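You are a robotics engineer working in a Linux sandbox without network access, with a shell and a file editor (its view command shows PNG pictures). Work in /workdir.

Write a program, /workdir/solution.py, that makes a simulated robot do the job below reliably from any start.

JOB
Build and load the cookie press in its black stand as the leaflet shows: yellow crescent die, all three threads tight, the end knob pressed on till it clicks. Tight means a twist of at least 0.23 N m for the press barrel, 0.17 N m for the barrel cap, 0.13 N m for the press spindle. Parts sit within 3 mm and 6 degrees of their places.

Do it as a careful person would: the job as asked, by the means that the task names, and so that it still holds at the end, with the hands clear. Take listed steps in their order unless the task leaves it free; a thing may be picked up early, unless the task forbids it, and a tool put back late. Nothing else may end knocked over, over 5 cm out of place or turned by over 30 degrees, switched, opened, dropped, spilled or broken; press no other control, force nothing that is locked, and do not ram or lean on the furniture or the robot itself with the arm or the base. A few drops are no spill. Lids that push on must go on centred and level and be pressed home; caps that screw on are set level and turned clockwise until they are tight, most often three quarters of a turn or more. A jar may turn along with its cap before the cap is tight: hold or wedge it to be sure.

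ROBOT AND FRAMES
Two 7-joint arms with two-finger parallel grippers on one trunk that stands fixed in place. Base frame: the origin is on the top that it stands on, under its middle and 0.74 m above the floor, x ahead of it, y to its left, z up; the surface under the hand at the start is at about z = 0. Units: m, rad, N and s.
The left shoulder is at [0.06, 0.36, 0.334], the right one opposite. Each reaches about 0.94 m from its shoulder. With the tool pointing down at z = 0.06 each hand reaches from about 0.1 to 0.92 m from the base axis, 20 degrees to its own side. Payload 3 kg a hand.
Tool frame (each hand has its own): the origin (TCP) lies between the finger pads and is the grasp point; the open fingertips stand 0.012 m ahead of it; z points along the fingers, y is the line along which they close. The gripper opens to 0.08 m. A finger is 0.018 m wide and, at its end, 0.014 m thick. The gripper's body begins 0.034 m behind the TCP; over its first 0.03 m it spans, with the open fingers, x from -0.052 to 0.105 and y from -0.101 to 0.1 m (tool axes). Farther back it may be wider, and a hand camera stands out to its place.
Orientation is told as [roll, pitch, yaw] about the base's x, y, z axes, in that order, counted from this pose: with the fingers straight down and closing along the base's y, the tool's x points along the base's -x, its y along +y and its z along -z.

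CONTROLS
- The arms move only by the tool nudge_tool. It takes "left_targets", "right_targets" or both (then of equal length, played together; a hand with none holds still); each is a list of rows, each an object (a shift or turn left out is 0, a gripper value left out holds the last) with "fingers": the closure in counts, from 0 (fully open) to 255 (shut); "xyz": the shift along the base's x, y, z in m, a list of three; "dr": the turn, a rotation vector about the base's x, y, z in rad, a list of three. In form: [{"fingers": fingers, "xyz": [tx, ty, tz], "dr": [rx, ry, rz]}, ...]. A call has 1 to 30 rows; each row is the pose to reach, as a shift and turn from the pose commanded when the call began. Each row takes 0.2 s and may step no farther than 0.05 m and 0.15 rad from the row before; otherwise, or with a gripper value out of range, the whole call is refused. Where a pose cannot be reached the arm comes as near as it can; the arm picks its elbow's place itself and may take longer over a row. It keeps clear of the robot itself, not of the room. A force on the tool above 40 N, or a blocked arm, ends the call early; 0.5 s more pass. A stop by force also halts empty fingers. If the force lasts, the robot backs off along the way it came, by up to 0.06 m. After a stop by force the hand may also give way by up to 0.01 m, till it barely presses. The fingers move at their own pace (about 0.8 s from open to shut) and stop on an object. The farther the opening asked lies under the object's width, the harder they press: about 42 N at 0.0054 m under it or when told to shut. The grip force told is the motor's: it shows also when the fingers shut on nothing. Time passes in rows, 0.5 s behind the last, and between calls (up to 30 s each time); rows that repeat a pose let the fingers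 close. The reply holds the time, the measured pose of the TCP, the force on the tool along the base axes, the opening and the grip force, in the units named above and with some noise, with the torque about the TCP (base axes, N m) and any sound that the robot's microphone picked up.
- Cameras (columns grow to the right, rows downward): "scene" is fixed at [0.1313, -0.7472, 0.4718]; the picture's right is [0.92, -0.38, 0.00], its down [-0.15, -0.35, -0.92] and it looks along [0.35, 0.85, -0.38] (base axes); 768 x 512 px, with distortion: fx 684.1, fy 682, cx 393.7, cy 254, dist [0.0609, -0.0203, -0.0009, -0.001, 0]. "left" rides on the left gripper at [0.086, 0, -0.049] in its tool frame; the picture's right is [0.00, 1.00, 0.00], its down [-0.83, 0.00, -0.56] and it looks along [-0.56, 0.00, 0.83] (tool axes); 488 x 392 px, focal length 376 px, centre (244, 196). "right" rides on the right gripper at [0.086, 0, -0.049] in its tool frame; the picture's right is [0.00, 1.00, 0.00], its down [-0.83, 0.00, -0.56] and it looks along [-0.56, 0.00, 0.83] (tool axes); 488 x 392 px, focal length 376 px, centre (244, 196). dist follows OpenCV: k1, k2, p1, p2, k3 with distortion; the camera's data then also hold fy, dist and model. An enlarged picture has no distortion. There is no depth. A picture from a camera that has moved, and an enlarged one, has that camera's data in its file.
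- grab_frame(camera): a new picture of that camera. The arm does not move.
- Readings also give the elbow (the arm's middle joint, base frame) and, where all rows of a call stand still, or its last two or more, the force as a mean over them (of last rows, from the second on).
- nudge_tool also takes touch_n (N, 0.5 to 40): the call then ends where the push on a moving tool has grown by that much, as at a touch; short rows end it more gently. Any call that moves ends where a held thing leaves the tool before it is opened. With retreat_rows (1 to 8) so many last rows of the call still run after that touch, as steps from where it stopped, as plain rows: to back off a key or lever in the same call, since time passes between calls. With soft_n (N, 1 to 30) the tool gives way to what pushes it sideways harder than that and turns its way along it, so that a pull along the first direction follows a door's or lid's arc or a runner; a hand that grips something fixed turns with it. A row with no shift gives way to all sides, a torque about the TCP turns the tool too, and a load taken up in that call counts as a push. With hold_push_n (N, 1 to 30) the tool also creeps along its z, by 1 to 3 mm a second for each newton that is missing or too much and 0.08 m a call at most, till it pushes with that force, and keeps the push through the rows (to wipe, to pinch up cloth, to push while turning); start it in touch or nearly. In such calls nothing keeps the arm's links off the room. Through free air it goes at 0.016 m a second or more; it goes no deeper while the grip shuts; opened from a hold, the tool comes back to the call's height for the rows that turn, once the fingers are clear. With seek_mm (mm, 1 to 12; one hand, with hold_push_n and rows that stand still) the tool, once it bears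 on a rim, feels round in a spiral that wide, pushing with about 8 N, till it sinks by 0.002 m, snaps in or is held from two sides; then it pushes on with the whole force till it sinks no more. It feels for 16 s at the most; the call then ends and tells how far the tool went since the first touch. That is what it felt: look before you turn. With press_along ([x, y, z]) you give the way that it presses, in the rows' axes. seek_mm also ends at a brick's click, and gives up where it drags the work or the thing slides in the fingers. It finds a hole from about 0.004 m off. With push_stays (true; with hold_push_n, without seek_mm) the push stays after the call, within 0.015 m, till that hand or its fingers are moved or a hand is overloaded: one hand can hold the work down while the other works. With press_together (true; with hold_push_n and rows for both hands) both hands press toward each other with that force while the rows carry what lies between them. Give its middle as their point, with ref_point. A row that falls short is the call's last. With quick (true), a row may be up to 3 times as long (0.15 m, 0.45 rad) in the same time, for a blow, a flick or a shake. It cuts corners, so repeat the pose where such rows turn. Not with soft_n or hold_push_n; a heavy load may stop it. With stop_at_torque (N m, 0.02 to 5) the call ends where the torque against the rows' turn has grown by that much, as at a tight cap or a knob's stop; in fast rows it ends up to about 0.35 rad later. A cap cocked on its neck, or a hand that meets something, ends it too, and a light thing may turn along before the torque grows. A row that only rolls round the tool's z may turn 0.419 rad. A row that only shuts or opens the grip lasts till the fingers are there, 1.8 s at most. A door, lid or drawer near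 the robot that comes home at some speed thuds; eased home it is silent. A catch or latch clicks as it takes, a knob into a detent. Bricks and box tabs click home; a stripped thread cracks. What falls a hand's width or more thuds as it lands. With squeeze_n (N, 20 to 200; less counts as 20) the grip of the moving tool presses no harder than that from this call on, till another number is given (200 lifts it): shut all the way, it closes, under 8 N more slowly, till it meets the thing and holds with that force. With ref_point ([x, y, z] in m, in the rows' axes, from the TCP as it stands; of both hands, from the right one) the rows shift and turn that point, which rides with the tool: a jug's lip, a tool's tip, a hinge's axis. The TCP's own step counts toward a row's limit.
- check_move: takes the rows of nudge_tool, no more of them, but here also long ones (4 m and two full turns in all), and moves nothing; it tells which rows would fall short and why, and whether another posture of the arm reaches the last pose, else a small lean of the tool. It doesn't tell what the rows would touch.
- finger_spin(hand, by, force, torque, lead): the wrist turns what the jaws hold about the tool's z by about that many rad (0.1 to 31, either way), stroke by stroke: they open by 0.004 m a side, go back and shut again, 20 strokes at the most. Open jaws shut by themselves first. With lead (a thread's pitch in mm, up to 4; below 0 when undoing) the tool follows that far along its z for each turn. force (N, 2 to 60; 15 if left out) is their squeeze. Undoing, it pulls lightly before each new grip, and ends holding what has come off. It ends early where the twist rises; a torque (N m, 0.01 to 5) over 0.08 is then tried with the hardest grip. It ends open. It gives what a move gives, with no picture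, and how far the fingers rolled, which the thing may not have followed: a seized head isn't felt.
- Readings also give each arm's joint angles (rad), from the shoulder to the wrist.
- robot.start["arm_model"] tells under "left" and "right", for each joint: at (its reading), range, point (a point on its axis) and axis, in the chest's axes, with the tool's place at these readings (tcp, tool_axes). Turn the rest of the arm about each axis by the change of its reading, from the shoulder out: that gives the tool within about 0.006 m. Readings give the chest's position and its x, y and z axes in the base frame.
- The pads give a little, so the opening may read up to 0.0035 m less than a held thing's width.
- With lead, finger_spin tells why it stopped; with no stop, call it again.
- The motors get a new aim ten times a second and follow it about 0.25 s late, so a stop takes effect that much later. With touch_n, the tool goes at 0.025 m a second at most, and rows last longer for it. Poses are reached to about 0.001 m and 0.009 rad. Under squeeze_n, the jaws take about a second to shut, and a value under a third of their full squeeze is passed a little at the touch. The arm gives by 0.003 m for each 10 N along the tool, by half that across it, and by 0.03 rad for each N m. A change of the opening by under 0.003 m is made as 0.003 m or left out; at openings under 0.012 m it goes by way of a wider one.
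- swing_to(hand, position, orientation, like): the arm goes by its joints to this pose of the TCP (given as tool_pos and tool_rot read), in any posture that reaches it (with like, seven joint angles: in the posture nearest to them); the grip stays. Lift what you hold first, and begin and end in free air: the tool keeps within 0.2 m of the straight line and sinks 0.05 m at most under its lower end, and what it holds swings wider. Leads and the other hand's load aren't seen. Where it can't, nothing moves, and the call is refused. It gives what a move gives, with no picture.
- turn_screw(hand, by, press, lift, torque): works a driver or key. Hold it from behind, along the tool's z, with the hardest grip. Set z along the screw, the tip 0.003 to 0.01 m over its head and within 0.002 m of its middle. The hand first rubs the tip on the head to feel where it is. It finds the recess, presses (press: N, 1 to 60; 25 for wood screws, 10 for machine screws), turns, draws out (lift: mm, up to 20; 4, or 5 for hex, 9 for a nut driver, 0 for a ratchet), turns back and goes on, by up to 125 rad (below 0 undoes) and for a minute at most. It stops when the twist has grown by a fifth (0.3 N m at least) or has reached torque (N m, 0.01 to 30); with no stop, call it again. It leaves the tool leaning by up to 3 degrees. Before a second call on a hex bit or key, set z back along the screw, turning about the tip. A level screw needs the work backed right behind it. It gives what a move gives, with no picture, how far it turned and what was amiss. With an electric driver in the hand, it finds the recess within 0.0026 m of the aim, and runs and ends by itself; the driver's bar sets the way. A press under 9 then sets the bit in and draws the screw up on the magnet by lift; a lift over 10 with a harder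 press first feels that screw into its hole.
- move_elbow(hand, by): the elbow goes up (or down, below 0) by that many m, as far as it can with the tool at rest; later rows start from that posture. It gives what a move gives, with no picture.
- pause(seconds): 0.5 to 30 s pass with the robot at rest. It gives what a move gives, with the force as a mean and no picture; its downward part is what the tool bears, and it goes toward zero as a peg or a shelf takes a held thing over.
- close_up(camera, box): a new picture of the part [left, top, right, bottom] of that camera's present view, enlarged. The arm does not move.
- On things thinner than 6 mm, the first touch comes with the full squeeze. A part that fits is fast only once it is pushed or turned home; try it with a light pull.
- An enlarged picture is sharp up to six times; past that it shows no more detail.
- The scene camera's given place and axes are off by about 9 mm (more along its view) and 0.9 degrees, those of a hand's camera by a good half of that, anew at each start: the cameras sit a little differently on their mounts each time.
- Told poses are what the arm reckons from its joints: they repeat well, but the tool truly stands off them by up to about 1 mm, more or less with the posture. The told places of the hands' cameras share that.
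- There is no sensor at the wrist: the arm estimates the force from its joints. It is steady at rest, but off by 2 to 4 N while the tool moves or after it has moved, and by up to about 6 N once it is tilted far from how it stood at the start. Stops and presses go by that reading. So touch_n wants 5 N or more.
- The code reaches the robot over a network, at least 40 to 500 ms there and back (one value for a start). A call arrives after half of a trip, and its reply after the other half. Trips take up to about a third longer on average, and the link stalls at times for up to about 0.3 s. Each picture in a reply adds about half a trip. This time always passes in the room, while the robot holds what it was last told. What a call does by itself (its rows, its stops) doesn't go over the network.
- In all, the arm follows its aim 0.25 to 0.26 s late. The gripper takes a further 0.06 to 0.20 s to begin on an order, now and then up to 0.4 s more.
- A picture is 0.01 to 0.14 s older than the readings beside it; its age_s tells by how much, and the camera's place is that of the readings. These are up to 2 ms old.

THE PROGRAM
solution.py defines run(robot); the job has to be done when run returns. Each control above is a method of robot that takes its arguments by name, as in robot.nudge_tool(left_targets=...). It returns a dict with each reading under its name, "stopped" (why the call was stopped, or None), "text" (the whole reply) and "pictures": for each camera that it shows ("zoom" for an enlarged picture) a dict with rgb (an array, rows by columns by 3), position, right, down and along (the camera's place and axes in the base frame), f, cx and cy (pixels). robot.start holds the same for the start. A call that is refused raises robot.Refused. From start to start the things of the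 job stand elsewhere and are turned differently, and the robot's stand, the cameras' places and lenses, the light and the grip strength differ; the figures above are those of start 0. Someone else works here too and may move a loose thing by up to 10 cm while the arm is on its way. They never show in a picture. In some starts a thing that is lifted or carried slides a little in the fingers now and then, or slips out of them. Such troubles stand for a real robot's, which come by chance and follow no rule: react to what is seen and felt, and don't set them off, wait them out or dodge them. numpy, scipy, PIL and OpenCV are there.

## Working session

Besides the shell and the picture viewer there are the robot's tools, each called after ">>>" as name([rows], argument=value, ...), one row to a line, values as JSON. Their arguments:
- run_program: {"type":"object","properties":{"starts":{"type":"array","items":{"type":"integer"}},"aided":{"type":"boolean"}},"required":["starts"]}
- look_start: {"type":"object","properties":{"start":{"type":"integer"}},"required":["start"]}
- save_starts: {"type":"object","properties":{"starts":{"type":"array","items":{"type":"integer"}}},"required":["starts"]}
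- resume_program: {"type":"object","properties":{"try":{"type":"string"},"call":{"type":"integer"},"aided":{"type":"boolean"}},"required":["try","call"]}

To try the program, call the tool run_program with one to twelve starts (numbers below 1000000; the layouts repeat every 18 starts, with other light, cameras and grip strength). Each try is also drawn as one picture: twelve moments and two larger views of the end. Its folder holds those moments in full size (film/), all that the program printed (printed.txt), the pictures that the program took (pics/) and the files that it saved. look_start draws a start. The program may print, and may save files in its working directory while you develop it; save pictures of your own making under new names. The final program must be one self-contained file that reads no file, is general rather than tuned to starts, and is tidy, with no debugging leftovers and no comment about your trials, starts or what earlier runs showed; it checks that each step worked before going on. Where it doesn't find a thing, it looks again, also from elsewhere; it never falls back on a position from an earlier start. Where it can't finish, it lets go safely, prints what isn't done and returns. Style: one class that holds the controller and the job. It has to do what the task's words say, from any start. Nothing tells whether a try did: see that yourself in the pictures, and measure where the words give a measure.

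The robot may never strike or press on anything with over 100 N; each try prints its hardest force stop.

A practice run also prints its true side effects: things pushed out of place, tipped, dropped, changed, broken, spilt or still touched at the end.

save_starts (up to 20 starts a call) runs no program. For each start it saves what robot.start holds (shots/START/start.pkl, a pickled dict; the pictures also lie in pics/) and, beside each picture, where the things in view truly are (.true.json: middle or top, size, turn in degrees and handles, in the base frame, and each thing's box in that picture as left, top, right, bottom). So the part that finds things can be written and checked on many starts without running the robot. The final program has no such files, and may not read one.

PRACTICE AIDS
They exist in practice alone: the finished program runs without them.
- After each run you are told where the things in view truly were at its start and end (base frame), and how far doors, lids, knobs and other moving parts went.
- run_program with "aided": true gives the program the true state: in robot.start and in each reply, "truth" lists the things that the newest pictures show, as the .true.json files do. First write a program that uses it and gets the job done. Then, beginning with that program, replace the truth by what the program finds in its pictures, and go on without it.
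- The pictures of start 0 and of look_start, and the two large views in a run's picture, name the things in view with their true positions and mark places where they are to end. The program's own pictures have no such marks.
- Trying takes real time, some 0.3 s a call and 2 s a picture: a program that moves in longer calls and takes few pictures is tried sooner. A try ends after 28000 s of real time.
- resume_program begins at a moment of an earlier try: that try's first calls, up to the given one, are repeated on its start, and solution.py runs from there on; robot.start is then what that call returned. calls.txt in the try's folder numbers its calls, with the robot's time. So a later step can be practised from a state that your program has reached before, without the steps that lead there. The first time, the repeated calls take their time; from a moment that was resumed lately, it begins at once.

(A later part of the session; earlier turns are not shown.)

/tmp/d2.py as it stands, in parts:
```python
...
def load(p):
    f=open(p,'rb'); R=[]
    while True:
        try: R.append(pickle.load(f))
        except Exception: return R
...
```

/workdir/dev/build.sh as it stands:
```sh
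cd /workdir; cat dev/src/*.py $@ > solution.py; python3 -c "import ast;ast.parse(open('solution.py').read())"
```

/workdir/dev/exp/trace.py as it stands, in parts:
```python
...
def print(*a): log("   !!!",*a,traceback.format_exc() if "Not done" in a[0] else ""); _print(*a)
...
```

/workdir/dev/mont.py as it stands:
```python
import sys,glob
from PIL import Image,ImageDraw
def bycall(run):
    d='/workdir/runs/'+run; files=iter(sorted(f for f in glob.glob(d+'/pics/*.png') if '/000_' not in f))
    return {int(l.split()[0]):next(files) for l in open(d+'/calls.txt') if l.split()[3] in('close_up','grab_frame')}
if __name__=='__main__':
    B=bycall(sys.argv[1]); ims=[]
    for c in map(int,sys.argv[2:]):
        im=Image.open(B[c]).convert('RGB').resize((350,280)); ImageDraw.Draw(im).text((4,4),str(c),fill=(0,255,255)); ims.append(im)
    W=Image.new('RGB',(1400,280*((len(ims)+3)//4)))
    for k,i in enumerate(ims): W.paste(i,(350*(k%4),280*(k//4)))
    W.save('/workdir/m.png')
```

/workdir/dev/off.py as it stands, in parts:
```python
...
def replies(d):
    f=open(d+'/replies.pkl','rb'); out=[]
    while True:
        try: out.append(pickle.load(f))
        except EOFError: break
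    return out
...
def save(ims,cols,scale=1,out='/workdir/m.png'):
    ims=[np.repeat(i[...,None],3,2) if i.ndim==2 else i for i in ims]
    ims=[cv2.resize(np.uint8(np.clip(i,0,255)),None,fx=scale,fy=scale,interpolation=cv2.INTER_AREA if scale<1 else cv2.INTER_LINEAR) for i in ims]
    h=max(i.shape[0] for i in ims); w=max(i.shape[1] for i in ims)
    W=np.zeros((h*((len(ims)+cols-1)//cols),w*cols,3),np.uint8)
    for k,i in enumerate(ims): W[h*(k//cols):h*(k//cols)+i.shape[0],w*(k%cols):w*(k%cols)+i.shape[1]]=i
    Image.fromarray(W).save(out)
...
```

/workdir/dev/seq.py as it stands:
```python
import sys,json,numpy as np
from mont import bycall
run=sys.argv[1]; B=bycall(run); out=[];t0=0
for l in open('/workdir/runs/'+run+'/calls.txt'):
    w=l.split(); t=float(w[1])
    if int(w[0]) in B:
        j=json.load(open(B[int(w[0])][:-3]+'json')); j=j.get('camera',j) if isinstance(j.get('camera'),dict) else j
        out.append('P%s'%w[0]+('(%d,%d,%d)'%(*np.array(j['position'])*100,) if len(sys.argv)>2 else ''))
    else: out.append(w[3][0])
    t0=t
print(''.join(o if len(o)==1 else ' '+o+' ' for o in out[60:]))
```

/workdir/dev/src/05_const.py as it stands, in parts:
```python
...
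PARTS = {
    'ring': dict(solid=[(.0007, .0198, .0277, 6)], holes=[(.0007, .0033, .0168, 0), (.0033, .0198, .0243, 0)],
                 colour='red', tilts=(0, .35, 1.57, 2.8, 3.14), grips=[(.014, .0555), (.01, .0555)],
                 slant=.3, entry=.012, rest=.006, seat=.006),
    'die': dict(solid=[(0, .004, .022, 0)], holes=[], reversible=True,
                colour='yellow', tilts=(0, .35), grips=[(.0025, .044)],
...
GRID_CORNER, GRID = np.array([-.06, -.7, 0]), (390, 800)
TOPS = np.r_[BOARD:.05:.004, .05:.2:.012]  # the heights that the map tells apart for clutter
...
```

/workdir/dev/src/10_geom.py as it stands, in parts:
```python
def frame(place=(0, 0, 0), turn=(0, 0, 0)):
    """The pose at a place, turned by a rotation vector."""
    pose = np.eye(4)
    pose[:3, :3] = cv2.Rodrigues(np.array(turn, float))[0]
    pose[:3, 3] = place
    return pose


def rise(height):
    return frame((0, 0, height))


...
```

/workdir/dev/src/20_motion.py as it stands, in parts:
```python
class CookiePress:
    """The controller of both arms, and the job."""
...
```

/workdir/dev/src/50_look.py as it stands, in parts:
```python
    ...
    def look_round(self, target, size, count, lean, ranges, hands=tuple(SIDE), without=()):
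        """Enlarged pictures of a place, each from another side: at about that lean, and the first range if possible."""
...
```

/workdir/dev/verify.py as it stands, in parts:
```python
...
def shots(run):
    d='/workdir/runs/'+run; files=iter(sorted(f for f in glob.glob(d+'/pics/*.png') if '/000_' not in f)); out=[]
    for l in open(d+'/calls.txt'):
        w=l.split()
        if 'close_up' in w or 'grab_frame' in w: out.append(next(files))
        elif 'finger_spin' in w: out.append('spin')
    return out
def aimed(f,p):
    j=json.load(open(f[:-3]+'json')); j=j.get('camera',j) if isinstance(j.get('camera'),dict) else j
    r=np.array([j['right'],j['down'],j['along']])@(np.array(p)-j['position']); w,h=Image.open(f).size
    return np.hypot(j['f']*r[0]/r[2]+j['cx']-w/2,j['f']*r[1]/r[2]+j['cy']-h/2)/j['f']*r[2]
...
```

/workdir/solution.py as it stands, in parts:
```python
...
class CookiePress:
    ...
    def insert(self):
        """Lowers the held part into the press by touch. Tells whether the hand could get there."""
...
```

>>> run_program(starts=[198,199,200,201,202,203,204,206,208,227,229,241])

```text
start 198: the program ran to its end; ended at 1736 s after 625 calls; force stops 1, the hardest at 42 N; side effects: none; picture: runs/054_start198/film.png
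truly, at the start (base frame, m): nose ring middle [0.386, 0.198, 0.017], turned -91.0 degrees; dough log middle [0.337, 0.276, 0.034], turned -172.0 degrees; press piston middle [0.286, 0.015, 0.024], turned -31.0 degrees; cross handle middle [0.224, -0.14, 0.012], turned -108.0 degrees; press barrel middle [0.327, 0.362, 0.033], turned -59.0 degrees; barrel cap middle [0.362, -0.007, 0.023], turned 114.0 degrees; press spindle middle [0.36, -0.21, 0.063], turned -90.0 degrees; end knob middle [0.415, -0.22, 0.012], turned -83.0 degrees; thumb nut middle [0.46, 0.47, 0.008], turned -90.0 degrees; cookie press leaflet middle [0.574, 0.05, 0.133], turned -81.0 degrees; upper bearing block middle [0.393, 0.505, 0.019], turned -90.0 degrees; dough chute middle [0.47, 0.58, 0.017], turned -90.0 degrees; upper bearing block middle [0.393, 0.575, 0.019], turned -90.0 degrees; middle bearing block middle [0.325, 0.505, 0.021], turned -90.0 degrees; die board middle [0.281, 0.276, 0.008], turned -80.0 degrees; spindle board middle [0.32, -0.125, 0.019], turned -90.0 degrees
truly, at the end (base frame, m): nose ring middle [0.33, 0.08, 0.016], turned -30.0 degrees; dough log middle [0.33, 0.081, 0.039], turned 172.0 degrees; press piston middle [0.33, 0.08, 0.085], turned -153.0 degrees; cross handle middle [0.33, 0.08, 0.198], turned -97.0 degrees; press barrel middle [0.33, 0.08, 0.06], turned -164.0 degrees; barrel cap middle [0.33, 0.08, 0.112], turned 102.0 degrees; press spindle middle [0.33, 0.08, 0.16], turned 142.0 degrees; end knob middle [0.33, 0.08, 0.214], turned -45.0 degrees; bridge bar middle [0.467, 0.77, 0.006], turned -90.0 degrees
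Trying again: the spindle has slid in the fingers
Trying again: the handle is no longer where it was
The press is built and loaded.

start 199: the program ran to its end; ended at 1602 s after 574 calls; force stops 0; side effects: none; picture: runs/054_start199/film.png
truly, at the start (base frame, m): nose ring middle [0.37, 0.082, 0.018], turned -31.0 degrees; crescent die middle [0.245, 0.173, 0.018], turned -92.0 degrees; dough log middle [0.343, 0.176, 0.034], turned -114.0 degrees; press piston middle [0.222, -0.125, 0.025], turned 129.0 degrees; cross handle middle [0.266, -0.263, 0.015], turned -151.0 degrees; press barrel middle [0.38, 0.365, 0.025], turned -135.0 degrees; barrel cap middle [0.38, -0.113, 0.023], turned -38.0 degrees; press spindle middle [0.36, -0.31, 0.063], turned -90.0 degrees; end knob middle [0.453, -0.227, 0.009], turned -61.0 degrees; cookie press leaflet middle [0.582, -0.031, 0.133], turned -96.0 degrees; spindle board middle [0.32, -0.225, 0.019], turned -90.0 degrees; die board middle [0.29, 0.172, 0.008], turned -92.0 degrees; flower die middle [0.242, 0.088, 0.018], turned -92.0 degrees; thumb nut middle [0.46, 0.37, 0.008], turned -90.0 degrees; star die middle [0.248, 0.258, 0.018], turned -92.0 degrees; upper bearing block middle [0.393, 0.405, 0.019], turned -90.0 degrees
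truly, at the end (base frame, m): nose ring middle [0.33, -0.02, 0.016], turned -29.0 degrees; dough log middle [0.331, -0.022, 0.039], turned -136.0 degrees; press piston middle [0.331, -0.02, 0.085], turned 166.0 degrees; cross handle middle [0.33, -0.02, 0.198], turned -121.0 degrees; press barrel middle [0.33, -0.02, 0.06], turned 164.0 degrees; barrel cap middle [0.33, -0.02, 0.112], turned -50.0 degrees; press spindle middle [0.33, -0.02, 0.16], turned 179.0 degrees; end knob middle [0.33, -0.02, 0.214], turned -146.0 degrees
Trying again: the right arm was stopped on its way: stopped (right hand): the held thing left the tool; the commanded pose is now the measured one
The press is built and loaded.

start 200: the program ran to its end; ended at 1449 s after 517 calls; force stops 0; side effects: none; picture: runs/054_start200/film.png
truly, at the start (base frame, m): nose ring middle [0.381, 0.237, 0.018], turned 143.0 degrees; crescent die middle [0.243, 0.293, 0.018], turned -74.0 degrees; dough log middle [0.3, 0.331, 0.034], turned 92.0 degrees; press piston middle [0.308, -0.245, 0.028], turned -141.0 degrees; cross handle middle [0.237, -0.067, 0.013], turned 37.0 degrees; press barrel middle [0.337, 0.416, 0.031], turned -52.0 degrees; barrel cap middle [0.417, -0.071, 0.023], turned 107.0 degrees; press spindle middle [0.377, -0.219, 0.063], turned -88.0 degrees; end knob middle [0.313, -0.136, 0.017], turned -68.0 degrees; cookie press leaflet middle [0.599, 0.027, 0.133], turned -87.0 degrees; spindle board middle [0.335, -0.135, 0.019], turned -88.0 degrees; thumb nut middle [0.46, 0.47, 0.008], turned -90.0 degrees; dough chute middle [0.47, 0.58, 0.017], turned -90.0 degrees; die board middle [0.287, 0.306, 0.008], turned -74.0 degrees
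truly, at the end (base frame, m): nose ring middle [0.33, 0.08, 0.016], turned -90.0 degrees; crescent die middle [0.33, 0.079, 0.011], turned -16.0 degrees; dough log middle [0.332, 0.079, 0.039], turned 55.0 degrees; cross handle middle [0.33, 0.08, 0.198], turned 95.0 degrees; press barrel middle [0.33, 0.08, 0.06], turned -69.0 degrees; barrel cap middle [0.33, 0.08, 0.112], turned 122.0 degrees; press spindle middle [0.33, 0.08, 0.16], turned -144.0 degrees; end knob middle [0.33, 0.08, 0.214], turned -67.0 degrees
Trying again: the dough is no longer where it was
The press is built and loaded.

start 201: the program ran to its end; ended at 1226 s after 465 calls; force stops 0; side effects: none; picture: runs/054_start201/film.png
truly, at the start (base frame, m): nose ring middle [0.344, 0.008, 0.01], turned 130.0 degrees; crescent die middle [0.185, 0.13, 0.018], turned -94.0 degrees; dough log middle [0.31, 0.143, 0.034], turned 176.0 degrees; press piston middle [0.255, -0.417, 0.024], turned -9.0 degrees; cross handle middle [0.281, -0.156, 0.015], turned 149.0 degrees; press barrel middle [0.275, 0.209, 0.056], turned -94.0 degrees; barrel cap middle [0.171, -0.182, 0.02], turned -85.0 degrees; press spindle middle [0.31, -0.36, 0.063], turned -90.0 degrees; end knob middle [0.365, -0.185, 0.012], turned -173.0 degrees; cookie press leaflet middle [0.523, 0.025, 0.133], turned -84.0 degrees; spindle board middle [0.27, -0.275, 0.019], turned -90.0 degrees; thumb nut middle [0.41, 0.32, 0.008], turned -90.0 degrees; upper bearing block middle [0.343, 0.355, 0.019], turned -90.0 degrees
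truly, at the end (base frame, m): nose ring middle [0.28, -0.07, 0.016], turned 151.0 degrees; crescent die middle [0.28, -0.07, 0.011], turned -91.0 degrees; dough log middle [0.281, -0.069, 0.039], turned 158.0 degrees; press piston middle [0.28, -0.07, 0.085], turned 98.0 degrees; cross handle middle [0.28, -0.07, 0.198], turned 157.0 degrees; press barrel middle [0.28, -0.07, 0.06], turned -110.0 degrees; barrel cap middle [0.28, -0.07, 0.112], turned -58.0 degrees; press spindle middle [0.28, -0.07, 0.16], turned -145.0 degrees; end knob middle [0.28, -0.07, 0.214], turned 176.0 degrees; plain roller middle [0.306, 0.879, 0.036], turned -90.0 degrees; handwheel roller middle [0.216, 0.87, 0.036], turned -90.0 degrees; dough chute middle [0.42, 0.81, 0.017], turned -90.0 degrees; roller rest middle [0.26, 0.885, 0.02], turned -90.0 degrees; thumb nut middle [0.41, 0.93, 0.008], turned -90.0 degrees
The press is built and loaded.

start 202: the program ran to its end; ended at 1486 s after 515 calls; force stops 0; side effects: none; picture: runs/054_start202/film.png
truly, at the start (base frame, m): nose ring middle [0.351, 0.094, 0.016], turned 77.0 degrees; crescent die middle [0.218, 0.185, 0.018], turned -94.0 degrees; dough log middle [0.331, 0.185, 0.034], turned 25.0 degrees; press piston middle [0.248, -0.338, 0.028], turned -58.0 degrees; cross handle middle [0.324, -0.219, 0.015], turned 132.0 degrees; press barrel middle [0.31, 0.295, 0.03], turned 25.0 degrees; barrel cap middle [0.368, -0.111, 0.02], turned 138.0 degrees; press spindle middle [0.31, -0.31, 0.063], turned -90.0 degrees; cookie press leaflet middle [0.544, -0.086, 0.133], turned -93.0 degrees; thumb nut middle [0.41, 0.37, 0.008], turned -90.0 degrees; spindle board middle [0.27, -0.225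, 0.019], turned -90.0 degrees; upper bearing block middle [0.343, 0.405, 0.019], turned -90.0 degrees; die board middle [0.262, 0.182, 0.008], turned -94.0 degrees; dough chute middle [0.42, 0.48, 0.017], turned -90.0 degrees
truly, at the end (base frame, m): nose ring middle [0.28, -0.02, 0.016], turned 32.0 degrees; crescent die middle [0.28, -0.019, 0.011], turned -98.0 degrees; dough log middle [0.28, -0.019, 0.039], turned -19.0 degrees; press piston middle [0.28, -0.02, 0.085], turned -51.0 degrees; cross handle middle [0.28, -0.02, 0.198], turned 147.0 degrees; press barrel middle [0.28, -0.02, 0.06], turned 51.0 degrees; barrel cap middle [0.28, -0.02, 0.111], turned 71.0 degrees; press spindle middle [0.28, -0.02, 0.16], turned -154.0 degrees; end knob middle [0.28, -0.02, 0.214], turned 71.0 degrees
Trying again: the ring is no longer where it was
The press is built and loaded.

start 203: the program ran to its end; ended at 1770 s after 645 calls; force stops 0; side effects: none; picture: runs/054_start203/film.png
truly, at the start (base frame, m): nose ring middle [0.407, 0.252, 0.018], turned 94.0 degrees; crescent die middle [0.273, 0.298, 0.018], turned -88.0 degrees; dough log middle [0.335, 0.321, 0.034], turned -92.0 degrees; press piston middle [0.404, -0.034, 0.028], turned 12.0 degrees; cross handle middle [0.245, -0.171, 0.015], turned 146.0 degrees; press barrel middle [0.532, 0.319, 0.025], turned 155.0 degrees; barrel cap middle [0.274, -0.266, 0.02], turned -123.0 degrees; press spindle middle [0.36, -0.21, 0.063], turned -90.0 degrees; end knob middle [0.369, 0.014, 0.009], turned 150.0 degrees; cookie press leaflet middle [0.601, 0.073, 0.133], turned -82.0 degrees; thumb nut middle [0.46, 0.47, 0.008], turned -90.0 degrees; upper bearing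 block middle [0.393, 0.505, 0.019], turned -90.0 degrees; dough chute middle [0.47, 0.58, 0.017], turned -90.0 degrees; die board middle [0.318, 0.3, 0.008], turned -88.0 degrees; upper bearing block middle [0.393, 0.575, 0.019], turned -90.0 degrees; middle bearing block middle [0.325, 0.505, 0.021], turned -90.0 degrees
truly, at the end (base frame, m): nose ring middle [0.33, 0.081, 0.016], turned 150.0 degrees; cross handle middle [0.33, 0.08, 0.198], turned 173.0 degrees; press barrel middle [0.33, 0.081, 0.06], turned 58.0 degrees; barrel cap middle [0.33, 0.081, 0.112], turned -127.0 degrees; press spindle middle [0.33, 0.081, 0.16], turned -129.0 degrees; end knob middle [0.33, 0.08, 0.214], turned 144.0 degrees
Trying again: the fingers did not get round the knob
Trying again: the fingers did not get round the knob
The press is built and loaded.

start 204: the program ran to its end; ended at 1269 s after 461 calls; force stops 0; side effects: none; picture: runs/054_start204/film.png
truly, at the start (base frame, m): nose ring middle [0.365, 0.049, 0.017], turned 146.0 degrees; crescent die middle [0.275, 0.185, 0.018], turned -90.0 degrees; dough log middle [0.352, 0.178, 0.034], turned -143.0 degrees; press barrel middle [0.457, 0.329, 0.025], turned 48.0 degrees; barrel cap middle [0.405, -0.125, 0.02], turned 179.0 degrees; press spindle middle [0.328, -0.313, 0.063], turned -97.0 degrees; end knob middle [0.292, -0.122, 0.017], turned -121.0 degrees; cookie press leaflet middle [0.583, -0.038, 0.133], turned -95.0 degrees; die board middle [0.32, 0.185, 0.008], turned -90.0 degrees; thumb nut middle [0.46, 0.37, 0.008], turned -90.0 degrees; spindle board middle [0.299, -0.224, 0.019], turned -97.0 degrees; flower die middle [0.275, 0.1, 0.018], turned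 -90.0 degrees; star die middle [0.275, 0.27, 0.018], turned -90.0 degrees; upper bearing block middle [0.393, 0.405, 0.019], turned -90.0 degrees; middle bearing block middle [0.325, 0.405, 0.021], turned -90.0 degrees; dough chute middle [0.47, 0.48, 0.017], turned -90.0 degrees
truly, at the end (base frame, m): nose ring middle [0.33, -0.02, 0.016], turned 149.0 degrees; crescent die middle [0.33, -0.019, 0.011], turned -41.0 degrees; dough log middle [0.332, -0.019, 0.039], turned -179.0 degrees; press piston middle [0.33, -0.02, 0.085], turned -172.0 degrees; cross handle middle [0.33, -0.02, 0.198], turned -146.0 degrees; press barrel middle [0.33, -0.02, 0.06], turned 154.0 degrees; barrel cap middle [0.33, -0.02, 0.112], turned 176.0 degrees; press spindle middle [0.33, -0.02, 0.16], turned -148.0 degrees; end knob middle [0.33, -0.02, 0.214], turned -91.0 degrees
The press is built and loaded.

start 206: the program ran to its end; ended at 1770 s after 613 calls; force stops 0; side effects: none; picture: runs/054_start206/film.png
truly, at the start (base frame, m): nose ring middle [0.335, 0.198, 0.016], turned 44.0 degrees; crescent die middle [0.198, 0.284, 0.018], turned -92.0 degrees; dough log middle [0.323, 0.294, 0.034], turned -171.0 degrees; press piston middle [0.251, -0.178, 0.028], turned -19.0 degrees; cross handle middle [0.193, -0.259, 0.015], turned 157.0 degrees; press barrel middle [0.325, 0.373, 0.031], turned -138.0 degrees; barrel cap middle [0.27, -0.074, 0.023], turned -148.0 degrees; press spindle middle [0.282, -0.278, 0.063], turned -92.0 degrees; end knob middle [0.323, -0.296, 0.017], turned 44.0 degrees; cookie press leaflet middle [0.544, 0.091, 0.133], turned -96.0 degrees; spindle board middle [0.244, -0.192, 0.019], turned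 -92.0 degrees; thumb nut middle [0.41, 0.42, 0.008], turned -90.0 degrees
truly, at the end (base frame, m): nose ring middle [0.28, 0.03, 0.016], turned 151.0 degrees; crescent die middle [0.28, 0.03, 0.011], turned -32.0 degrees; dough log middle [0.281, 0.028, 0.039], turned 154.0 degrees; press piston middle [0.279, 0.03, 0.085], turned -16.0 degrees; cross handle middle [0.28, 0.029, 0.198], turned 175.0 degrees; press barrel middle [0.28, 0.03, 0.06], turned -128.0 degrees; barrel cap middle [0.28, 0.03, 0.111], turned -158.0 degrees; press spindle middle [0.28, 0.03, 0.16], turned -124.0 degrees; end knob middle [0.28, 0.03, 0.214], turned 71.0 degrees; dough roller leaflet middle [0.584, 0.72, 0.133], turned -90.0 degrees
Trying again: the right arm was stopped on its way: stopped (right hand): the held thing left the tool; the commanded pose is now the measured one
Trying again: the ring did not come up with the hand
The press is built and loaded.

start 208: the program ran to its end; ended at 1496 s after 518 calls; force stops 0; side effects: none; picture: runs/054_start208/film.png
truly, at the start (base frame, m): nose ring middle [0.293, 0.18, 0.018], turned -179.0 degrees; crescent die middle [0.179, 0.214, 0.018], turned -85.0 degrees; dough log middle [0.238, 0.277, 0.034], turned 112.0 degrees; press piston middle [0.245, -0.217, 0.028], turned 119.0 degrees; cross handle middle [0.305, -0.293, 0.012], turned 92.0 degrees; press barrel middle [0.303, 0.402, 0.025], turned 64.0 degrees; barrel cap middle [0.271, -0.075, 0.023], turned 110.0 degrees; press spindle middle [0.252, -0.268, 0.063], turned -87.0 degrees; end knob middle [0.073, -0.161, 0.01], turned 88.0 degrees; cookie press leaflet middle [0.454, 0.02, 0.133], turned -95.0 degrees; spindle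 board middle [0.209, -0.185, 0.019], turned -87.0 degrees; thumb nut middle [0.36, 0.42, 0.008], turned -90.0 degrees
truly, at the end (base frame, m): nose ring middle [0.23, 0.03, 0.016], turned -149.0 degrees; crescent die middle [0.23, 0.03, 0.011], turned -80.0 degrees; dough log middle [0.23, 0.029, 0.039], turned 142.0 degrees; cross handle middle [0.23, 0.03, 0.198], turned -170.0 degrees; press barrel middle [0.23, 0.03, 0.06], turned -132.0 degrees; barrel cap middle [0.23, 0.03, 0.112], turned 104.0 degrees; press spindle middle [0.23, 0.03, 0.16], turned -178.0 degrees; end knob middle [0.23, 0.03, 0.214], turned 146.0 degrees; dough roller leaflet middle [0.534, 0.72, 0.133], turned -90.0 degrees; bridge bar middle [0.367, 0.72, 0.006], turned -90.0 degrees
Trying again: the barrel is no longer where it was
The press is built and loaded.

start 227: the program ran to its end; ended at 2007 s after 627 calls; force stops 0; side effects: none; picture: runs/054_start227/film.png
truly, at the start (base frame, m): nose ring middle [0.295, 0.121, 0.015], turned 173.0 degrees; crescent die middle [0.208, 0.255, 0.018], turned -86.0 degrees; dough log middle [0.393, 0.219, 0.017], turned 95.0 degrees; press piston middle [0.238, -0.052, 0.028], turned -177.0 degrees; cross handle middle [0.23, -0.219, 0.015], turned -54.0 degrees; press barrel middle [0.387, 0.387, 0.025], turned 23.0 degrees; barrel cap middle [0.35, -0.111, 0.023], turned 115.0 degrees; press spindle middle [0.31, -0.26, 0.063], turned -90.0 degrees; end knob middle [0.236, -0.335, 0.009], turned -119.0 degrees; cookie press leaflet middle [0.56, 0.023, 0.133], turned -95.0 degrees; flower die middle [0.214, 0.17, 0.018], turned -86.0 degrees; die board middle [0.253, 0.258, 0.008], turned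 -86.0 degrees; thumb nut middle [0.41, 0.42, 0.008], turned -90.0 degrees; spindle board middle [0.27, -0.175, 0.019], turned -90.0 degrees
truly, at the end (base frame, m): nose ring middle [0.28, 0.03, 0.016], turned 150.0 degrees; crescent die middle [0.28, 0.03, 0.011], turned -86.0 degrees; dough log middle [0.281, 0.028, 0.039], turned 13.0 degrees; press piston middle [0.28, 0.03, 0.085], turned -168.0 degrees; cross handle middle [0.28, 0.03, 0.198], turned -26.0 degrees; press barrel middle [0.28, 0.03, 0.06], turned 49.0 degrees; barrel cap middle [0.28, 0.03, 0.112], turned 104.0 degrees; press spindle middle [0.28, 0.03, 0.16], turned -147.0 degrees; end knob middle [0.28, 0.03, 0.214], turned 172.0 degrees; dough roller leaflet middle [0.584, 0.72, 0.133], turned -90.0 degrees; dough chute middle [0.42, 0.91, 0.017], turned -90.0 degrees; bridge bar middle [0.417, 0.72, 0.006], turned -90.0 degrees
The press is built and loaded.

start 229: the program ran to its end; ended at 2252 s after 808 calls; force stops 0; side effects: none; picture: runs/054_start229/film.png
truly, at the start (base frame, m): nose ring middle [0.387, 0.268, 0.015], turned -154.0 degrees; crescent die middle [0.233, 0.342, 0.018], turned -84.0 degrees; dough log middle [0.415, 0.361, 0.017], turned 94.0 degrees; press piston middle [0.247, -0.028, 0.028], turned -19.0 degrees; cross handle middle [0.31, -0.107, 0.015], turned -7.0 degrees; press barrel middle [0.296, 0.463, 0.033], turned -166.0 degrees; barrel cap middle [0.352, 0.064, 0.022], turned -61.0 degrees; press spindle middle [0.36, -0.16, 0.063], turned -90.0 degrees; end knob middle [0.369, -0.215, 0.009], turned 92.0 degrees; cookie press leaflet middle [0.589, 0.16, 0.133], turned -81.0 degrees; thumb nut middle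 [0.46, 0.52, 0.008], turned -90.0 degrees; upper bearing block middle [0.393, 0.555, 0.019], turned -90.0 degrees; dough chute middle [0.47, 0.63, 0.017], turned -90.0 degrees; spindle board middle [0.32, -0.075, 0.019], turned -90.0 degrees; upper bearing block middle [0.393, 0.625, 0.019], turned -90.0 degrees; middle bearing block middle [0.325, 0.555, 0.021], turned -90.0 degrees
truly, at the end (base frame, m): nose ring middle [0.33, 0.13, 0.016], turned -89.0 degrees; crescent die middle [0.33, 0.13, 0.011], turned -41.0 degrees; dough log middle [0.329, 0.131, 0.039], turned 128.0 degrees; press piston middle [0.33, 0.129, 0.085], turned -22.0 degrees; cross handle middle [0.33, 0.13, 0.198], turned 34.0 degrees; press barrel middle [0.33, 0.13, 0.06], turned 61.0 degrees; barrel cap middle [0.33, 0.13, 0.112], turned -97.0 degrees; press spindle middle [0.33, 0.13, 0.16], turned -145.0 degrees; end knob middle [0.33, 0.13, 0.214], turned 131.0 degrees; bridge bar middle [0.467, 0.82, 0.006], turned -90.0 degrees
The press is built and loaded.

start 241: the program ran to its end; ended at 1517 s after 549 calls; force stops 0; side effects: none; picture: runs/054_start241/film.png
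truly, at the start (base frame, m): nose ring middle [0.373, 0.123, 0.018], turned -27.0 degrees; crescent die middle [0.268, 0.217, 0.018], turned -98.0 degrees; dough log middle [0.443, 0.201, 0.017], turned 82.0 degrees; press piston middle [0.303, -0.085, 0.024], turned 95.0 degrees; cross handle middle [0.244, -0.268, 0.015], turned 64.0 degrees; press barrel middle [0.365, 0.289, 0.056], turned -98.0 degrees; barrel cap middle [0.401, -0.15, 0.023], turned 58.0 degrees; press spindle middle [0.36, -0.31, 0.063], turned -90.0 degrees; end knob middle [0.219, -0.167, 0.009], turned -179.0 degrees; cookie press leaflet middle [0.598, 0.065, 0.133], turned -84.0 degrees; thumb nut middle [0.46, 0.37, 0.008], turned -90.0 degrees; die board middle [0.313, 0.211, 0.008], turned -98.0 degrees; flower die middle [0.256, 0.133, 0.018], turned -98.0 degrees; upper bearing block middle [0.393, 0.405, 0.019], turned -90.0 degrees; star die middle [0.281, 0.301, 0.018], turned -98.0 degrees; spindle board middle [0.32, -0.225, 0.019], turned -90.0 degrees
truly, at the end (base frame, m): nose ring middle [0.33, -0.02, 0.016], turned 29.0 degrees; crescent die middle [0.33, -0.021, 0.011], turned -94.0 degrees; dough log middle [0.328, -0.022, 0.039], turned 22.0 degrees; press piston middle [0.33, -0.02, 0.085], turned 164.0 degrees; cross handle middle [0.33, -0.021, 0.198], turned 139.0 degrees; press barrel middle [0.33, -0.02, 0.06], turned -125.0 degrees; barrel cap middle [0.33, -0.02, 0.112], turned -38.0 degrees; press spindle middle [0.33, -0.02, 0.16], turned -161.0 degrees; end knob middle [0.33, -0.02, 0.214], turned -119.0 degrees; plain roller middle [0.356, 0.929, 0.036], turned -90.0 degrees; handwheel roller middle [0.266, 0.92, 0.036], turned -90.0 degrees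; dough chute middle [0.47, 0.86, 0.017], turned -90.0 degrees; roller rest middle [0.31, 0.935, 0.02], turned -90.0 degrees
Trying again: the dough is no longer where it was
The press is built and loaded.
```

```bash
cd /workdir && cat > /tmp/v3.py <<'E'
import sys; sys.path.insert(0,'/workdir/dev')
from verify import *
def cam(f):
    j=json.load(open(f[:-3]+'json')); j=j.get('camera',j) if isinstance(j.get('camera'),dict) else j; return np.array(j['position'])
ims=[]
for n,x,y,what in ((198,.33,.08,'die'),(199,.33,-.02,'die'),(200,.33,.08,'piston'),(208,.23,.03,'piston'),(203,.33,.08,'die'),(203,.33,.08,'dough'),(203,.33,.08,'piston'),(203,.33,.08,'end')):
    run='054_start%d'%n; S=shots(run); groups=[i for i,s in enumerate(S) if s=='spin' and S[i-1]!='spin']
    if what=='end': f=S[-1]
    else:
        z,g={'die':(.011,0),'dough':(.039,1),'piston':(.085,1)}[what]
        lo=0 if g==0 else groups[0]
        f=[f for f in S[lo:groups[g]-1] if 'zoom' in f and aimed(f,(x,y,z))<(.03 if what=='dough' else .012) and .2<np.linalg.norm(cam(f)-(x,y,z))<.3]
        f=f[0 if what=='dough' else -1]
    im=Image.open(f).convert('RGB').resize((350,280)); ImageDraw.Draw(im).text((4,4),'%d %s %s'%(n,what,f.split('/')[-1]),fill=(0,255,255)); ims.append(im)
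W=Image.new('RGB',(1400,280*((len(ims)+3)//4)))
for k,i in enumerate(ims): W.paste(i,(350*(k%4),280*(k//4)))
W.save('/workdir/m.png')
E
python /tmp/v3.py; cmp solution.py dev/old/solution_052.py && cmp solution.py runs/054_start241/solution.py && echo same; grep -n -E "open\(|pickle|truth|debug|TODO|print\(|^import|^from" solution.py; grep -n -i -E "#.*(trial|start [0-9]|earlier run|tuned)" solution.py; head -22 solution.py
```

```text
same
8:import contextlib
9:import functools
10:import heapq
11:import itertools
13:import cv2
14:import numpy as np
15:from scipy import ndimage
16:from scipy.linalg import block_diag
17:from scipy.optimize import least_squares
18:from scipy.spatial.transform import Rotation
1608:                print(f'Trying again: {trouble}')
1617:            print('The press is built and loaded.')
1619:            print(f'Not done: {", ".join(name for name in PARTS if name not in self.done)} ({trouble})')
"""Builds and loads the cookie press in its stand.

The arms and their cameras are calibrated on the screws of the stand, and the table is mapped.
Each part is then found by fitting its shape to the edges in the pictures, stood upright if
need be, set on the press by touch, and looked at there before the next one is fetched.
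Poses are 4x4 matrices in the base frame.
"""
import contextlib
import functools
import heapq
import itertools

import cv2
import numpy as np
from scipy import ndimage
from scipy.linalg import block_diag
from scipy.optimize import least_squares
from scipy.spatial.transform import Rotation

SIDE = {'left': 1, 'right': -1}
DOWN = np.diag([-1., 1., -1., 1.])  # the tool with its fingers straight down
LENS = np.array([.086, 0, -.049])  # the hand camera in the tool frame
```

View /workdir/m.png

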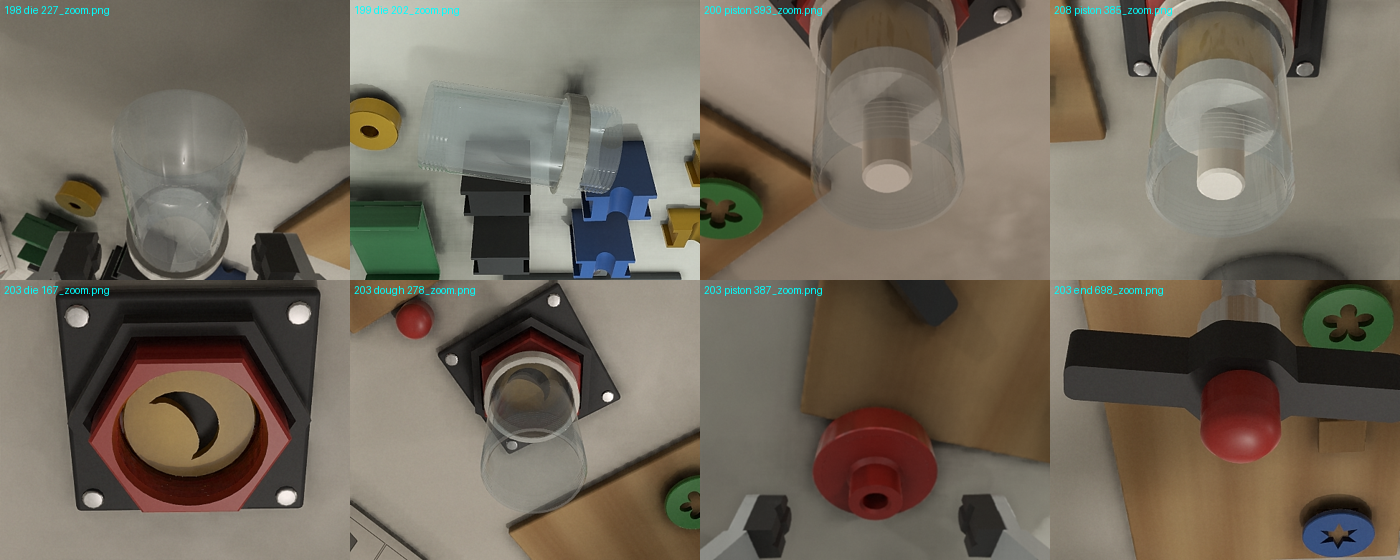

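```bash
cd /workdir && sed -i "s/and aimed(f,(x,y,z))</and 0<aimed(f,(x,y,z))</; s/for n,x,y,what in .*/for n,x,y,what in ((198,.33,.08,'die'),(199,.33,-.02,'die'),(203,.33,.08,'piston')):/" /tmp/v3.py && sed -i "s#^W=Image.new#ims.append(Image.open('/workdir/runs/054_start199/film.png').crop((20,600,520,1000)).resize((350,280)))\nW=Image.new#" /tmp/v3.py && python /tmp/v3.py; python dev/seq.py 054_start199 | cut -c1-420
```

```text
s P62 s P64 s P66 s P68 ssss P73 s P75 s P77 s P79 nsn P83 n P85 nnpnpspss P95 s P97 s P99 s P101 s P103 s P105 sss P109 s P111 s P113 s P115 s P117 s P119 sss P123 s P125 s P127 s P129 s P131 nsnnn P137 nn P140 nnpnpssnp P150 nnpnns P157 s P159 ssss P164 s P166 sss P170 ssnsn P176 nn P179 nnpnpnssssp P191 nnnnns P198 s P200 s P202 sn P205 n P207 nnpnpsnp P216 nnnnpfnnsssss P230 s P232 s P234 s P236 s P238 nsnn P243 
```

View /workdir/m.png

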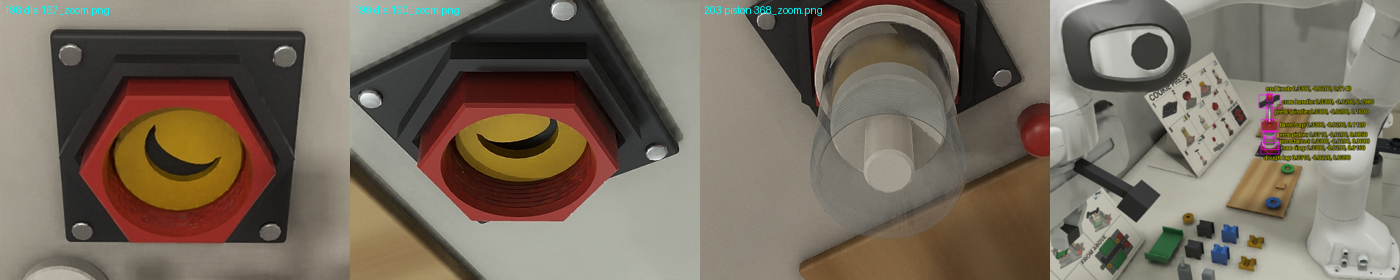

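```bash
cd /workdir && grep -n "def " dev/src/50_look* dev/src/30_vision*; sed -n '/def look/,/^$/p;/def picture/,/^$/p' dev/src/*.py | cut -c1-125 | head -60; python - <<'E'
import pickle
f=open('runs/053_start205/replies.pkl','rb'); R=[]
while True:
    try: R.append(pickle.load(f))
    except EOFError: break
for n,k,r in R[286:300]:
    if n=='close_up': print(k,[t for t in r['truth'] if t['name'] in('dough log','press barrel')]); break
E
```

```text
dev/src/50_look.py:4:    def survey(self):
dev/src/50_look.py:11:    def look_round(self, target, size, count, lean, ranges, hands=tuple(SIDE), without=()):
dev/src/50_look.py:31:    def calibrate(self, views):
dev/src/50_look.py:38:    def set_up(self):
dev/src/50_look.py:62:    def on_press(self, name, pose=None):
dev/src/50_look.py:66:    def likely_poses(self, name):
dev/src/50_look.py:78:    def study(self, name):
dev/src/50_look.py:96:    def find(self, name):
dev/src/30_vision.py:4:    def picture(self, hand, target=None, size=None):
dev/src/30_vision.py:27:    def balance(self, views):
dev/src/30_vision.py:32:    def sort_colours(self, view):
dev/src/30_vision.py:44:    def aim(self, hand, views):
dev/src/30_vision.py:50:    def project(self, view, points):
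dev/src/30_vision.py:55:    def from_above(self, view, image, corner, cell, shape):
dev/src/30_vision.py:61:    def match_stand(self, view, corner, cell, shape, half):
dev/src/30_vision.py:68:    def find_stand(self, views):
dev/src/30_vision.py:73:    def screw_heads(self, view, stand):
dev/src/30_vision.py:90:    def fit_arms(self, views, stand):
dev/src/30_vision.py:95:        def misses(values):
    def picture(self, hand, target=None, size=None):
        """A picture of a hand's camera; with a target, enlarged to so wide a field round it."""
        if target is None:
            shot = self.robot.grab_frame(camera=hand)['pictures'][hand]
        else:
            x, y, depth = (target - placed(self.tool(hand), LENS[None])[0]) @ (self.tool(hand) @ EYE)[:3, :3]
            half = np.minimum(FOCAL * size / depth / 2 * VIEW / VIEW[1], VIEW / 2)
            middle = np.clip(VIEW / 2 + FOCAL * np.array([x, y]) / depth, half, VIEW - half)
            box = [int(round(edge)) for edge in (*(middle - half), *(middle + half))]
            shot = self.robot.close_up(camera=hand, box=box)['pictures']['zoom']
        axes = Rotation.from_matrix(np.c_[shot['right'], shot['down'], shot['along']]).as_rotvec()
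        view = {'hand': hand, 'told': frame(shot['position'], axes), 'rgb': np.asarray(shot['rgb']),
                'lens': np.array([[shot['f'], 0, shot['cx'] - .5], [0, shot['f'], shot['cy'] - .5], [0, 0, 1]]),
                'joints': self.joints(hand)}
        self.aim(hand, [view])
        clear = np.ones(view['rgb'].shape[:2], np.uint8)
        for finger in placed(self.tool(hand), finger_corners(self.now[hand + '_opening'])):
            cv2.fillConvexPoly(clear, cv2.convexHull(np.int32(self.project(view, finger))), 0)
        view['clear'] = cv2.erode(clear, np.ones((9, 9))) > 0
        view['contrast'] = np.float32(view['rgb'] @ np.array([[.33, .33, .33], [1, -1, 0], [0, 1, -1]]).T)
        view['contrast'][~view['clear']] = np.nan
        return view

    def look_round(self, target, size, count, lean, ranges, hands=tuple(SIDE), without=()):
        """Enlarged pictures of a place, each from another side: at about that lean, and the first range if possible."""
        aways, leans, yaws = np.reshape(np.meshgrid(ranges, lean * np.array([.3, .9, 1.45]),
                                                    np.arange(12) * np.pi / 6), (3, -1))
        goals = np.array([view_pose(target, *view) for view in zip(aways, leans, yaws)])
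        sights = (placed(goals, LENS[None])[:, 0] - target) / aways[:, None]
        cost = 3 * np.abs(leans - lean) + 5 * (aways != ranges[0])
        if self.surveys > 1:  # after each new survey, another side is favoured
            cost += 1.5 * np.cos(yaws - 2 * self.surveys)
        if self.clutter is not None:
            room = self.gap(target + sights[:, None] * np.arange(.035, .24, .005)[:, None], without).min(1)
            cost += np.clip(1000 * (.012 - room), 0, 16)
        views = []
        for _ in range(count):
            choice = self.reach(goals, cost, hands)
            if choice:
                views.append(self.picture(choice[0], target, size))
                cost = cost + 10 * np.maximum(1 - np.linalg.norm(sights - sights[choice[1]], axis=1) / lean / 1.6, 0)
        return views

{'camera': 'right', 'box': [145, 117, 342, 275]} [{'name': 'dough log', 'centre': [0.33, -0.02, 0.039], 'size': [0.035, 0.035, 0.052], 'yaw': -14.0, 'tilt': 180, 'foot_top_z': [0.013, 0.065]}, {'name': 'press barrel', 'centre': [0.33, -0.02, 0.06], 'size': [0.053, 0.053, 0.095], 'yaw': -117.0, 'tilt': 0, 'foot_top_z': [0.013, 0.108]}]
```

```bash
cd /workdir && cat > dev/exp/dough_probe.py <<'E'

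def run(robot):
    s=CookiePress(robot); s.stand=frame((.33,.08,0)); s.wall=.5
    s.where={n:s.stand@rise(PARTS[n]['seat']) for n in PARTS}
    s.fixtures.append(([(0,.23,.05,0)],s.stand))
    s.clutter=np.full((*GRID,len(TOPS)),.4,np.float32)
    def pic(hand,*a):
        r=robot.grab_frame(camera=hand); print([(t['name'],t['centre'],t.get('tilt')) for t in r['truth'] if t['name'] in('dough log','press piston','crescent die')])
    s.picture=pic
    s.look_round(np.array([.33,.08,.05]),.15,2,.9,(.26,.3))
E
bash dev/build.sh dev/exp/dough_probe.py
```

```text
(no output)
```

>>> resume_program(try="054_start203", call=645, aided=true)

```text
refused: call: 1 to 643 in that try
```

```bash
cd /workdir && cp dev/old/solution_052.py solution.py && cmp solution.py runs/054_start241/solution.py && cmp solution.py runs/052_start192/solution.py && echo restored && tail -4 solution.py
```

```text
restored


def run(robot):
    CookiePress(robot).run()
```

```bash
cd /workdir && bash dev/build.sh dev/exp/dough_probe.py
```

```text
(no output)
```

>>> resume_program(try="054_start203", call=643, aided=true)

```text
start 203: the program ran to its end; ended at 1787 s after 10 calls; force stops 0; side effects: none; picture: runs/055_start203/film.png
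truly, at the start (base frame, m): nose ring middle [0.407, 0.252, 0.018], turned 94.0 degrees; crescent die middle [0.273, 0.298, 0.018], turned -88.0 degrees; dough log middle [0.335, 0.321, 0.034], turned -92.0 degrees; press piston middle [0.404, -0.034, 0.028], turned 12.0 degrees; cross handle middle [0.245, -0.171, 0.015], turned 146.0 degrees; press barrel middle [0.532, 0.319, 0.025], turned 155.0 degrees; barrel cap middle [0.274, -0.266, 0.02], turned -123.0 degrees; press spindle middle [0.36, -0.21, 0.063], turned -90.0 degrees; end knob middle [0.369, 0.014, 0.009], turned 150.0 degrees; cookie press leaflet middle [0.601, 0.073, 0.133], turned -82.0 degrees; thumb nut middle [0.46, 0.47, 0.008], turned -90.0 degrees; upper bearing block middle [0.393, 0.505, 0.019], turned -90.0 degrees; dough chute middle [0.47, 0.58, 0.017], turned -90.0 degrees; die board middle [0.318, 0.3, 0.008], turned -88.0 degrees; upper bearing block middle [0.393, 0.575, 0.019], turned -90.0 degrees; middle bearing block middle [0.325, 0.505, 0.021], turned -90.0 degrees
truly, at the end (base frame, m): nose ring middle [0.33, 0.08, 0.016], turned 149.0 degrees; dough log middle [0.33, 0.083, 0.039], turned -113.0 degrees; press piston middle [0.33, 0.08, 0.085], turned 2.0 degrees; cross handle middle [0.33, 0.08, 0.198], turned 174.0 degrees; press barrel middle [0.33, 0.08, 0.06], turned 52.0 degrees; barrel cap middle [0.33, 0.08, 0.111], turned -134.0 degrees; press spindle middle [0.33, 0.08, 0.16], turned -127.0 degrees; end knob middle [0.33, 0.08, 0.214], turned 144.0 degrees; spindle board middle [0.321, -0.121, 0.019], turned -90.0 degrees; cookie press leaflet middle [0.598, 0.056, 0.133], turned -80.0 degrees; flower die middle [0.276, 0.214, 0.018], turned -88.0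 degrees; die board middle [0.318, 0.3, 0.008], turned -88.0 degrees; star die middle [0.269, 0.383, 0.018], turned -88.0 degrees; bridge bar middle [0.467, 0.77, 0.006], turned -90.0 degrees; handwheel roller middle [0.266, 1.02, 0.036], turned -90.0 degrees
[('crescent die', [0.33, 0.081, 0.011], 0), ('dough log', [0.33, 0.083, 0.039], 0), ('press piston', [0.33, 0.08, 0.085], 0)]
[('crescent die', [0.33, 0.081, 0.011], 0), ('dough log', [0.33, 0.083, 0.039], 0), ('press piston', [0.33, 0.08, 0.085], 0)]
```

```bash
cd /workdir && cp dev/old/solution_052.py solution.py && cmp solution.py runs/054_start241/solution.py && cmp solution.py runs/052_start192/solution.py && echo restored && tail -4 solution.py
```

```text
restored


def run(robot):
    CookiePress(robot).run()
```

```bash
cd /workdir && cat > /tmp/d3.py <<'E'
import pickle,glob,numpy as np,collections
def load(p):
    f=open(p,'rb'); R=[]
    while True:
        try: R.append(pickle.load(f))
        except Exception: return R
V=collections.defaultdict(list); N=0; EV=[]
for p in sorted(glob.glob('runs/0[2-5]*/replies.pkl')):
    R=load(p)
    if not R or not isinstance(R[0][2],dict) or 'truth' not in R[0][2]: continue
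    last=None; li=None; seen=False
    for i,(n,k,r) in enumerate(R):
        if not isinstance(r,dict): continue
        T={t['name']:t for t in r.get('truth',[])}
        if 'dough log' not in T: continue
        c=np.array(T['dough log']['centre']); st=np.round((c[:2]-.03)/.05)*.05+.03
        if abs(c[2]-.039)>.002 or np.abs(c[:2]-st).max()>.006: last=None; continue
        d=(c[:2]-st)*1e3
        if last is None:
            if not seen: V['fall'].append(d@d); N+=1; seen=True
        else:
            h=k.get('hand') or ('left' if 'left_targets' in k else 'right' if 'right_targets' in k else None)
            z=r[h+'_tool_pos'][2] if h and h+'_tool_pos' in r and np.abs(np.array(r[h+'_tool_pos'][:2])-st).max()<.02 else None
            part='away' if z is None else 'cap' if z<.16 else 'spindle' if z<.2035 else 'handle' if z<.212 else 'knob' if z<.24 else 'high'
            kind=n[:5]+('-seek' if 'seek_mm' in k else '-push' if 'hold_push_n' in k else '-touch' if r.get('stopped') and n[0]=='n' else '-fingers' if h and 'fingers' in str(k) else '')
            if n[0]=='f': kind+='-tight' if 'rose to' in r['text'] else ''; kind+='-first' if R[i-1][0]!=n else ''
            if i-li>1: kind+=' gap'
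            V[part+' '+kind].append((d-last)@(d-last))
            if h and z: EV.append((p[5:-12],i,part,kind,d-last,(np.array(r[h+'_tool_pos'][:2])-st)*1e3,r[h+'_wrist_force'],r['clock']-R[i-1][2].get('clock',np.nan) if isinstance(R[i-1][2],dict) else np.nan))
        last=d; li=i
print(N)
for k,v in sorted(V.items(),key=lambda kv:-sum(kv[1]))[:16]: print('%-30s n %4d  sum/run %.2f  mean %.2f  big %d'%(k,len(v),sum(v)/N,np.mean(v),sum(np.array(v)>2.5)))
pickle.dump(EV,open('/tmp/ev.pkl','wb'))
E
python /tmp/d3.py
```

```text
74
fall                           n   74  sum/run 1.51  mean 1.51  big 15
cap finge-first                n   41  sum/run 1.15  mean 2.07  big 8
cap nudge-touch                n   73  sum/run 0.88  mean 0.89  big 5
cap finge-tight-first          n   30  sum/run 0.88  mean 2.17  big 9
spindle nudge-touch            n   67  sum/run 0.64  mean 0.70  big 3
knob nudge-push                n   76  sum/run 0.50  mean 0.49  big 0
cap finge-tight                n   41  sum/run 0.47  mean 0.85  big 3
spindle finge-first            n   71  sum/run 0.47  mean 0.49  big 0
spindle finge-tight            n   69  sum/run 0.39  mean 0.42  big 0
knob nudge-fingers             n   72  sum/run 0.35  mean 0.36  big 0
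cap nudge-fingers              n  144  sum/run 0.20  mean 0.10  big 0
cap nudge                      n  477  sum/run 0.20  mean 0.03  big 1
away pause                     n 1649  sum/run 0.18  mean 0.01  big 0
away swing                     n 7316  sum/run 0.15  mean 0.00  big 2
high nudge                     n  456  sum/run 0.11  mean 0.02  big 1
knob nudge-seek                n   17  sum/run 0.09  mean 0.41  big 0
```

```bash
cd /workdir && cat > /tmp/d4.py <<'E'
import pickle,numpy as np
EV=pickle.load(open('/tmp/ev.pkl','rb'))
for part,key in (('cap','first'),('cap','touch'),('spindle','touch')):
    E=[e for e in EV if e[2]==part and key in e[3] and 'gap' not in e[3]]
    D=np.array([e[4] for e in E]); O=np.array([e[5] for e in E]); F=np.array([e[6] for e in E]); T=np.array([e[7] for e in E])
    m=np.linalg.norm(D,axis=1); c=lambda a,b:round(np.corrcoef(a,b)[0,1],2)
    print(part,key,len(E),'mean D',D.mean(0).round(2),'|D|~|O|',c(m,np.linalg.norm(O,axis=1)),'D~O',c(D.ravel(),O.ravel()),'D~Fxy',c(D.ravel(),F[:,:2].ravel()),'|D|~Fz',c(m,F[:,2]),'|D|~T',c(m,T),'Fz',F[:,2].mean().round(1),'T',T.mean().round())
def load(p):
    f=open(p,'rb'); R=[]
    while True:
        try: R.append(pickle.load(f))
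        except Exception: return R
rows=[]
for e in [e for e in EV if e[2]=='cap' and 'first' in e[3]]:
    R=load('runs/%s/replies.pkl'%e[0]); i=e[1]
    def g(j,n):
        for j in range(j,0,-1):
            if isinstance(R[j][2],dict):
                for t in R[j][2].get('truth',[]):
                    if t['name']==n:
                        c=np.array(t['centre'][:2]); return (c-(np.round((c-.03)/.05)*.05+.03))*1e3
    rows.append([g(j,'dough log')@g(j,'dough log') for j in (i-6,i-1,i+3,len(R)-1)])
print('mean r2 before cap, after touch, after spin, end',np.mean(rows,0).round(2)); print(np.unique(np.round(np.array(rows)[:,3]),return_counts=True))
E
python /tmp/d4.py
```

```text
cap first 71 mean D [ 0.04 -0.27] |D|~|O| 0.09 D~O -0.07 D~Fxy 0.17 |D|~Fz -0.01 |D|~T 0.04 Fz -0.0 T 68.0
cap touch 73 mean D [-0.01  0.08] |D|~|O| -0.14 D~O 0.1 D~Fxy -0.02 |D|~Fz -0.04 |D|~T -0.06 Fz 0.6 T 2.0
spindle touch 67 mean D [0.18 0.04] |D|~|O| 0.02 D~O 0.14 D~Fxy 0.02 |D|~Fz 0.1 |D|~T 0.06 Fz 0.9 T 3.0
mean r2 before cap, after touch, after spin, end [1.49 2.07 2.45 2.89]
(array([ 0.,  1.,  2.,  4.,  5.,  8., 10., 13.]), array([10, 21, 10,  7, 19,  1,  2,  1]))
```

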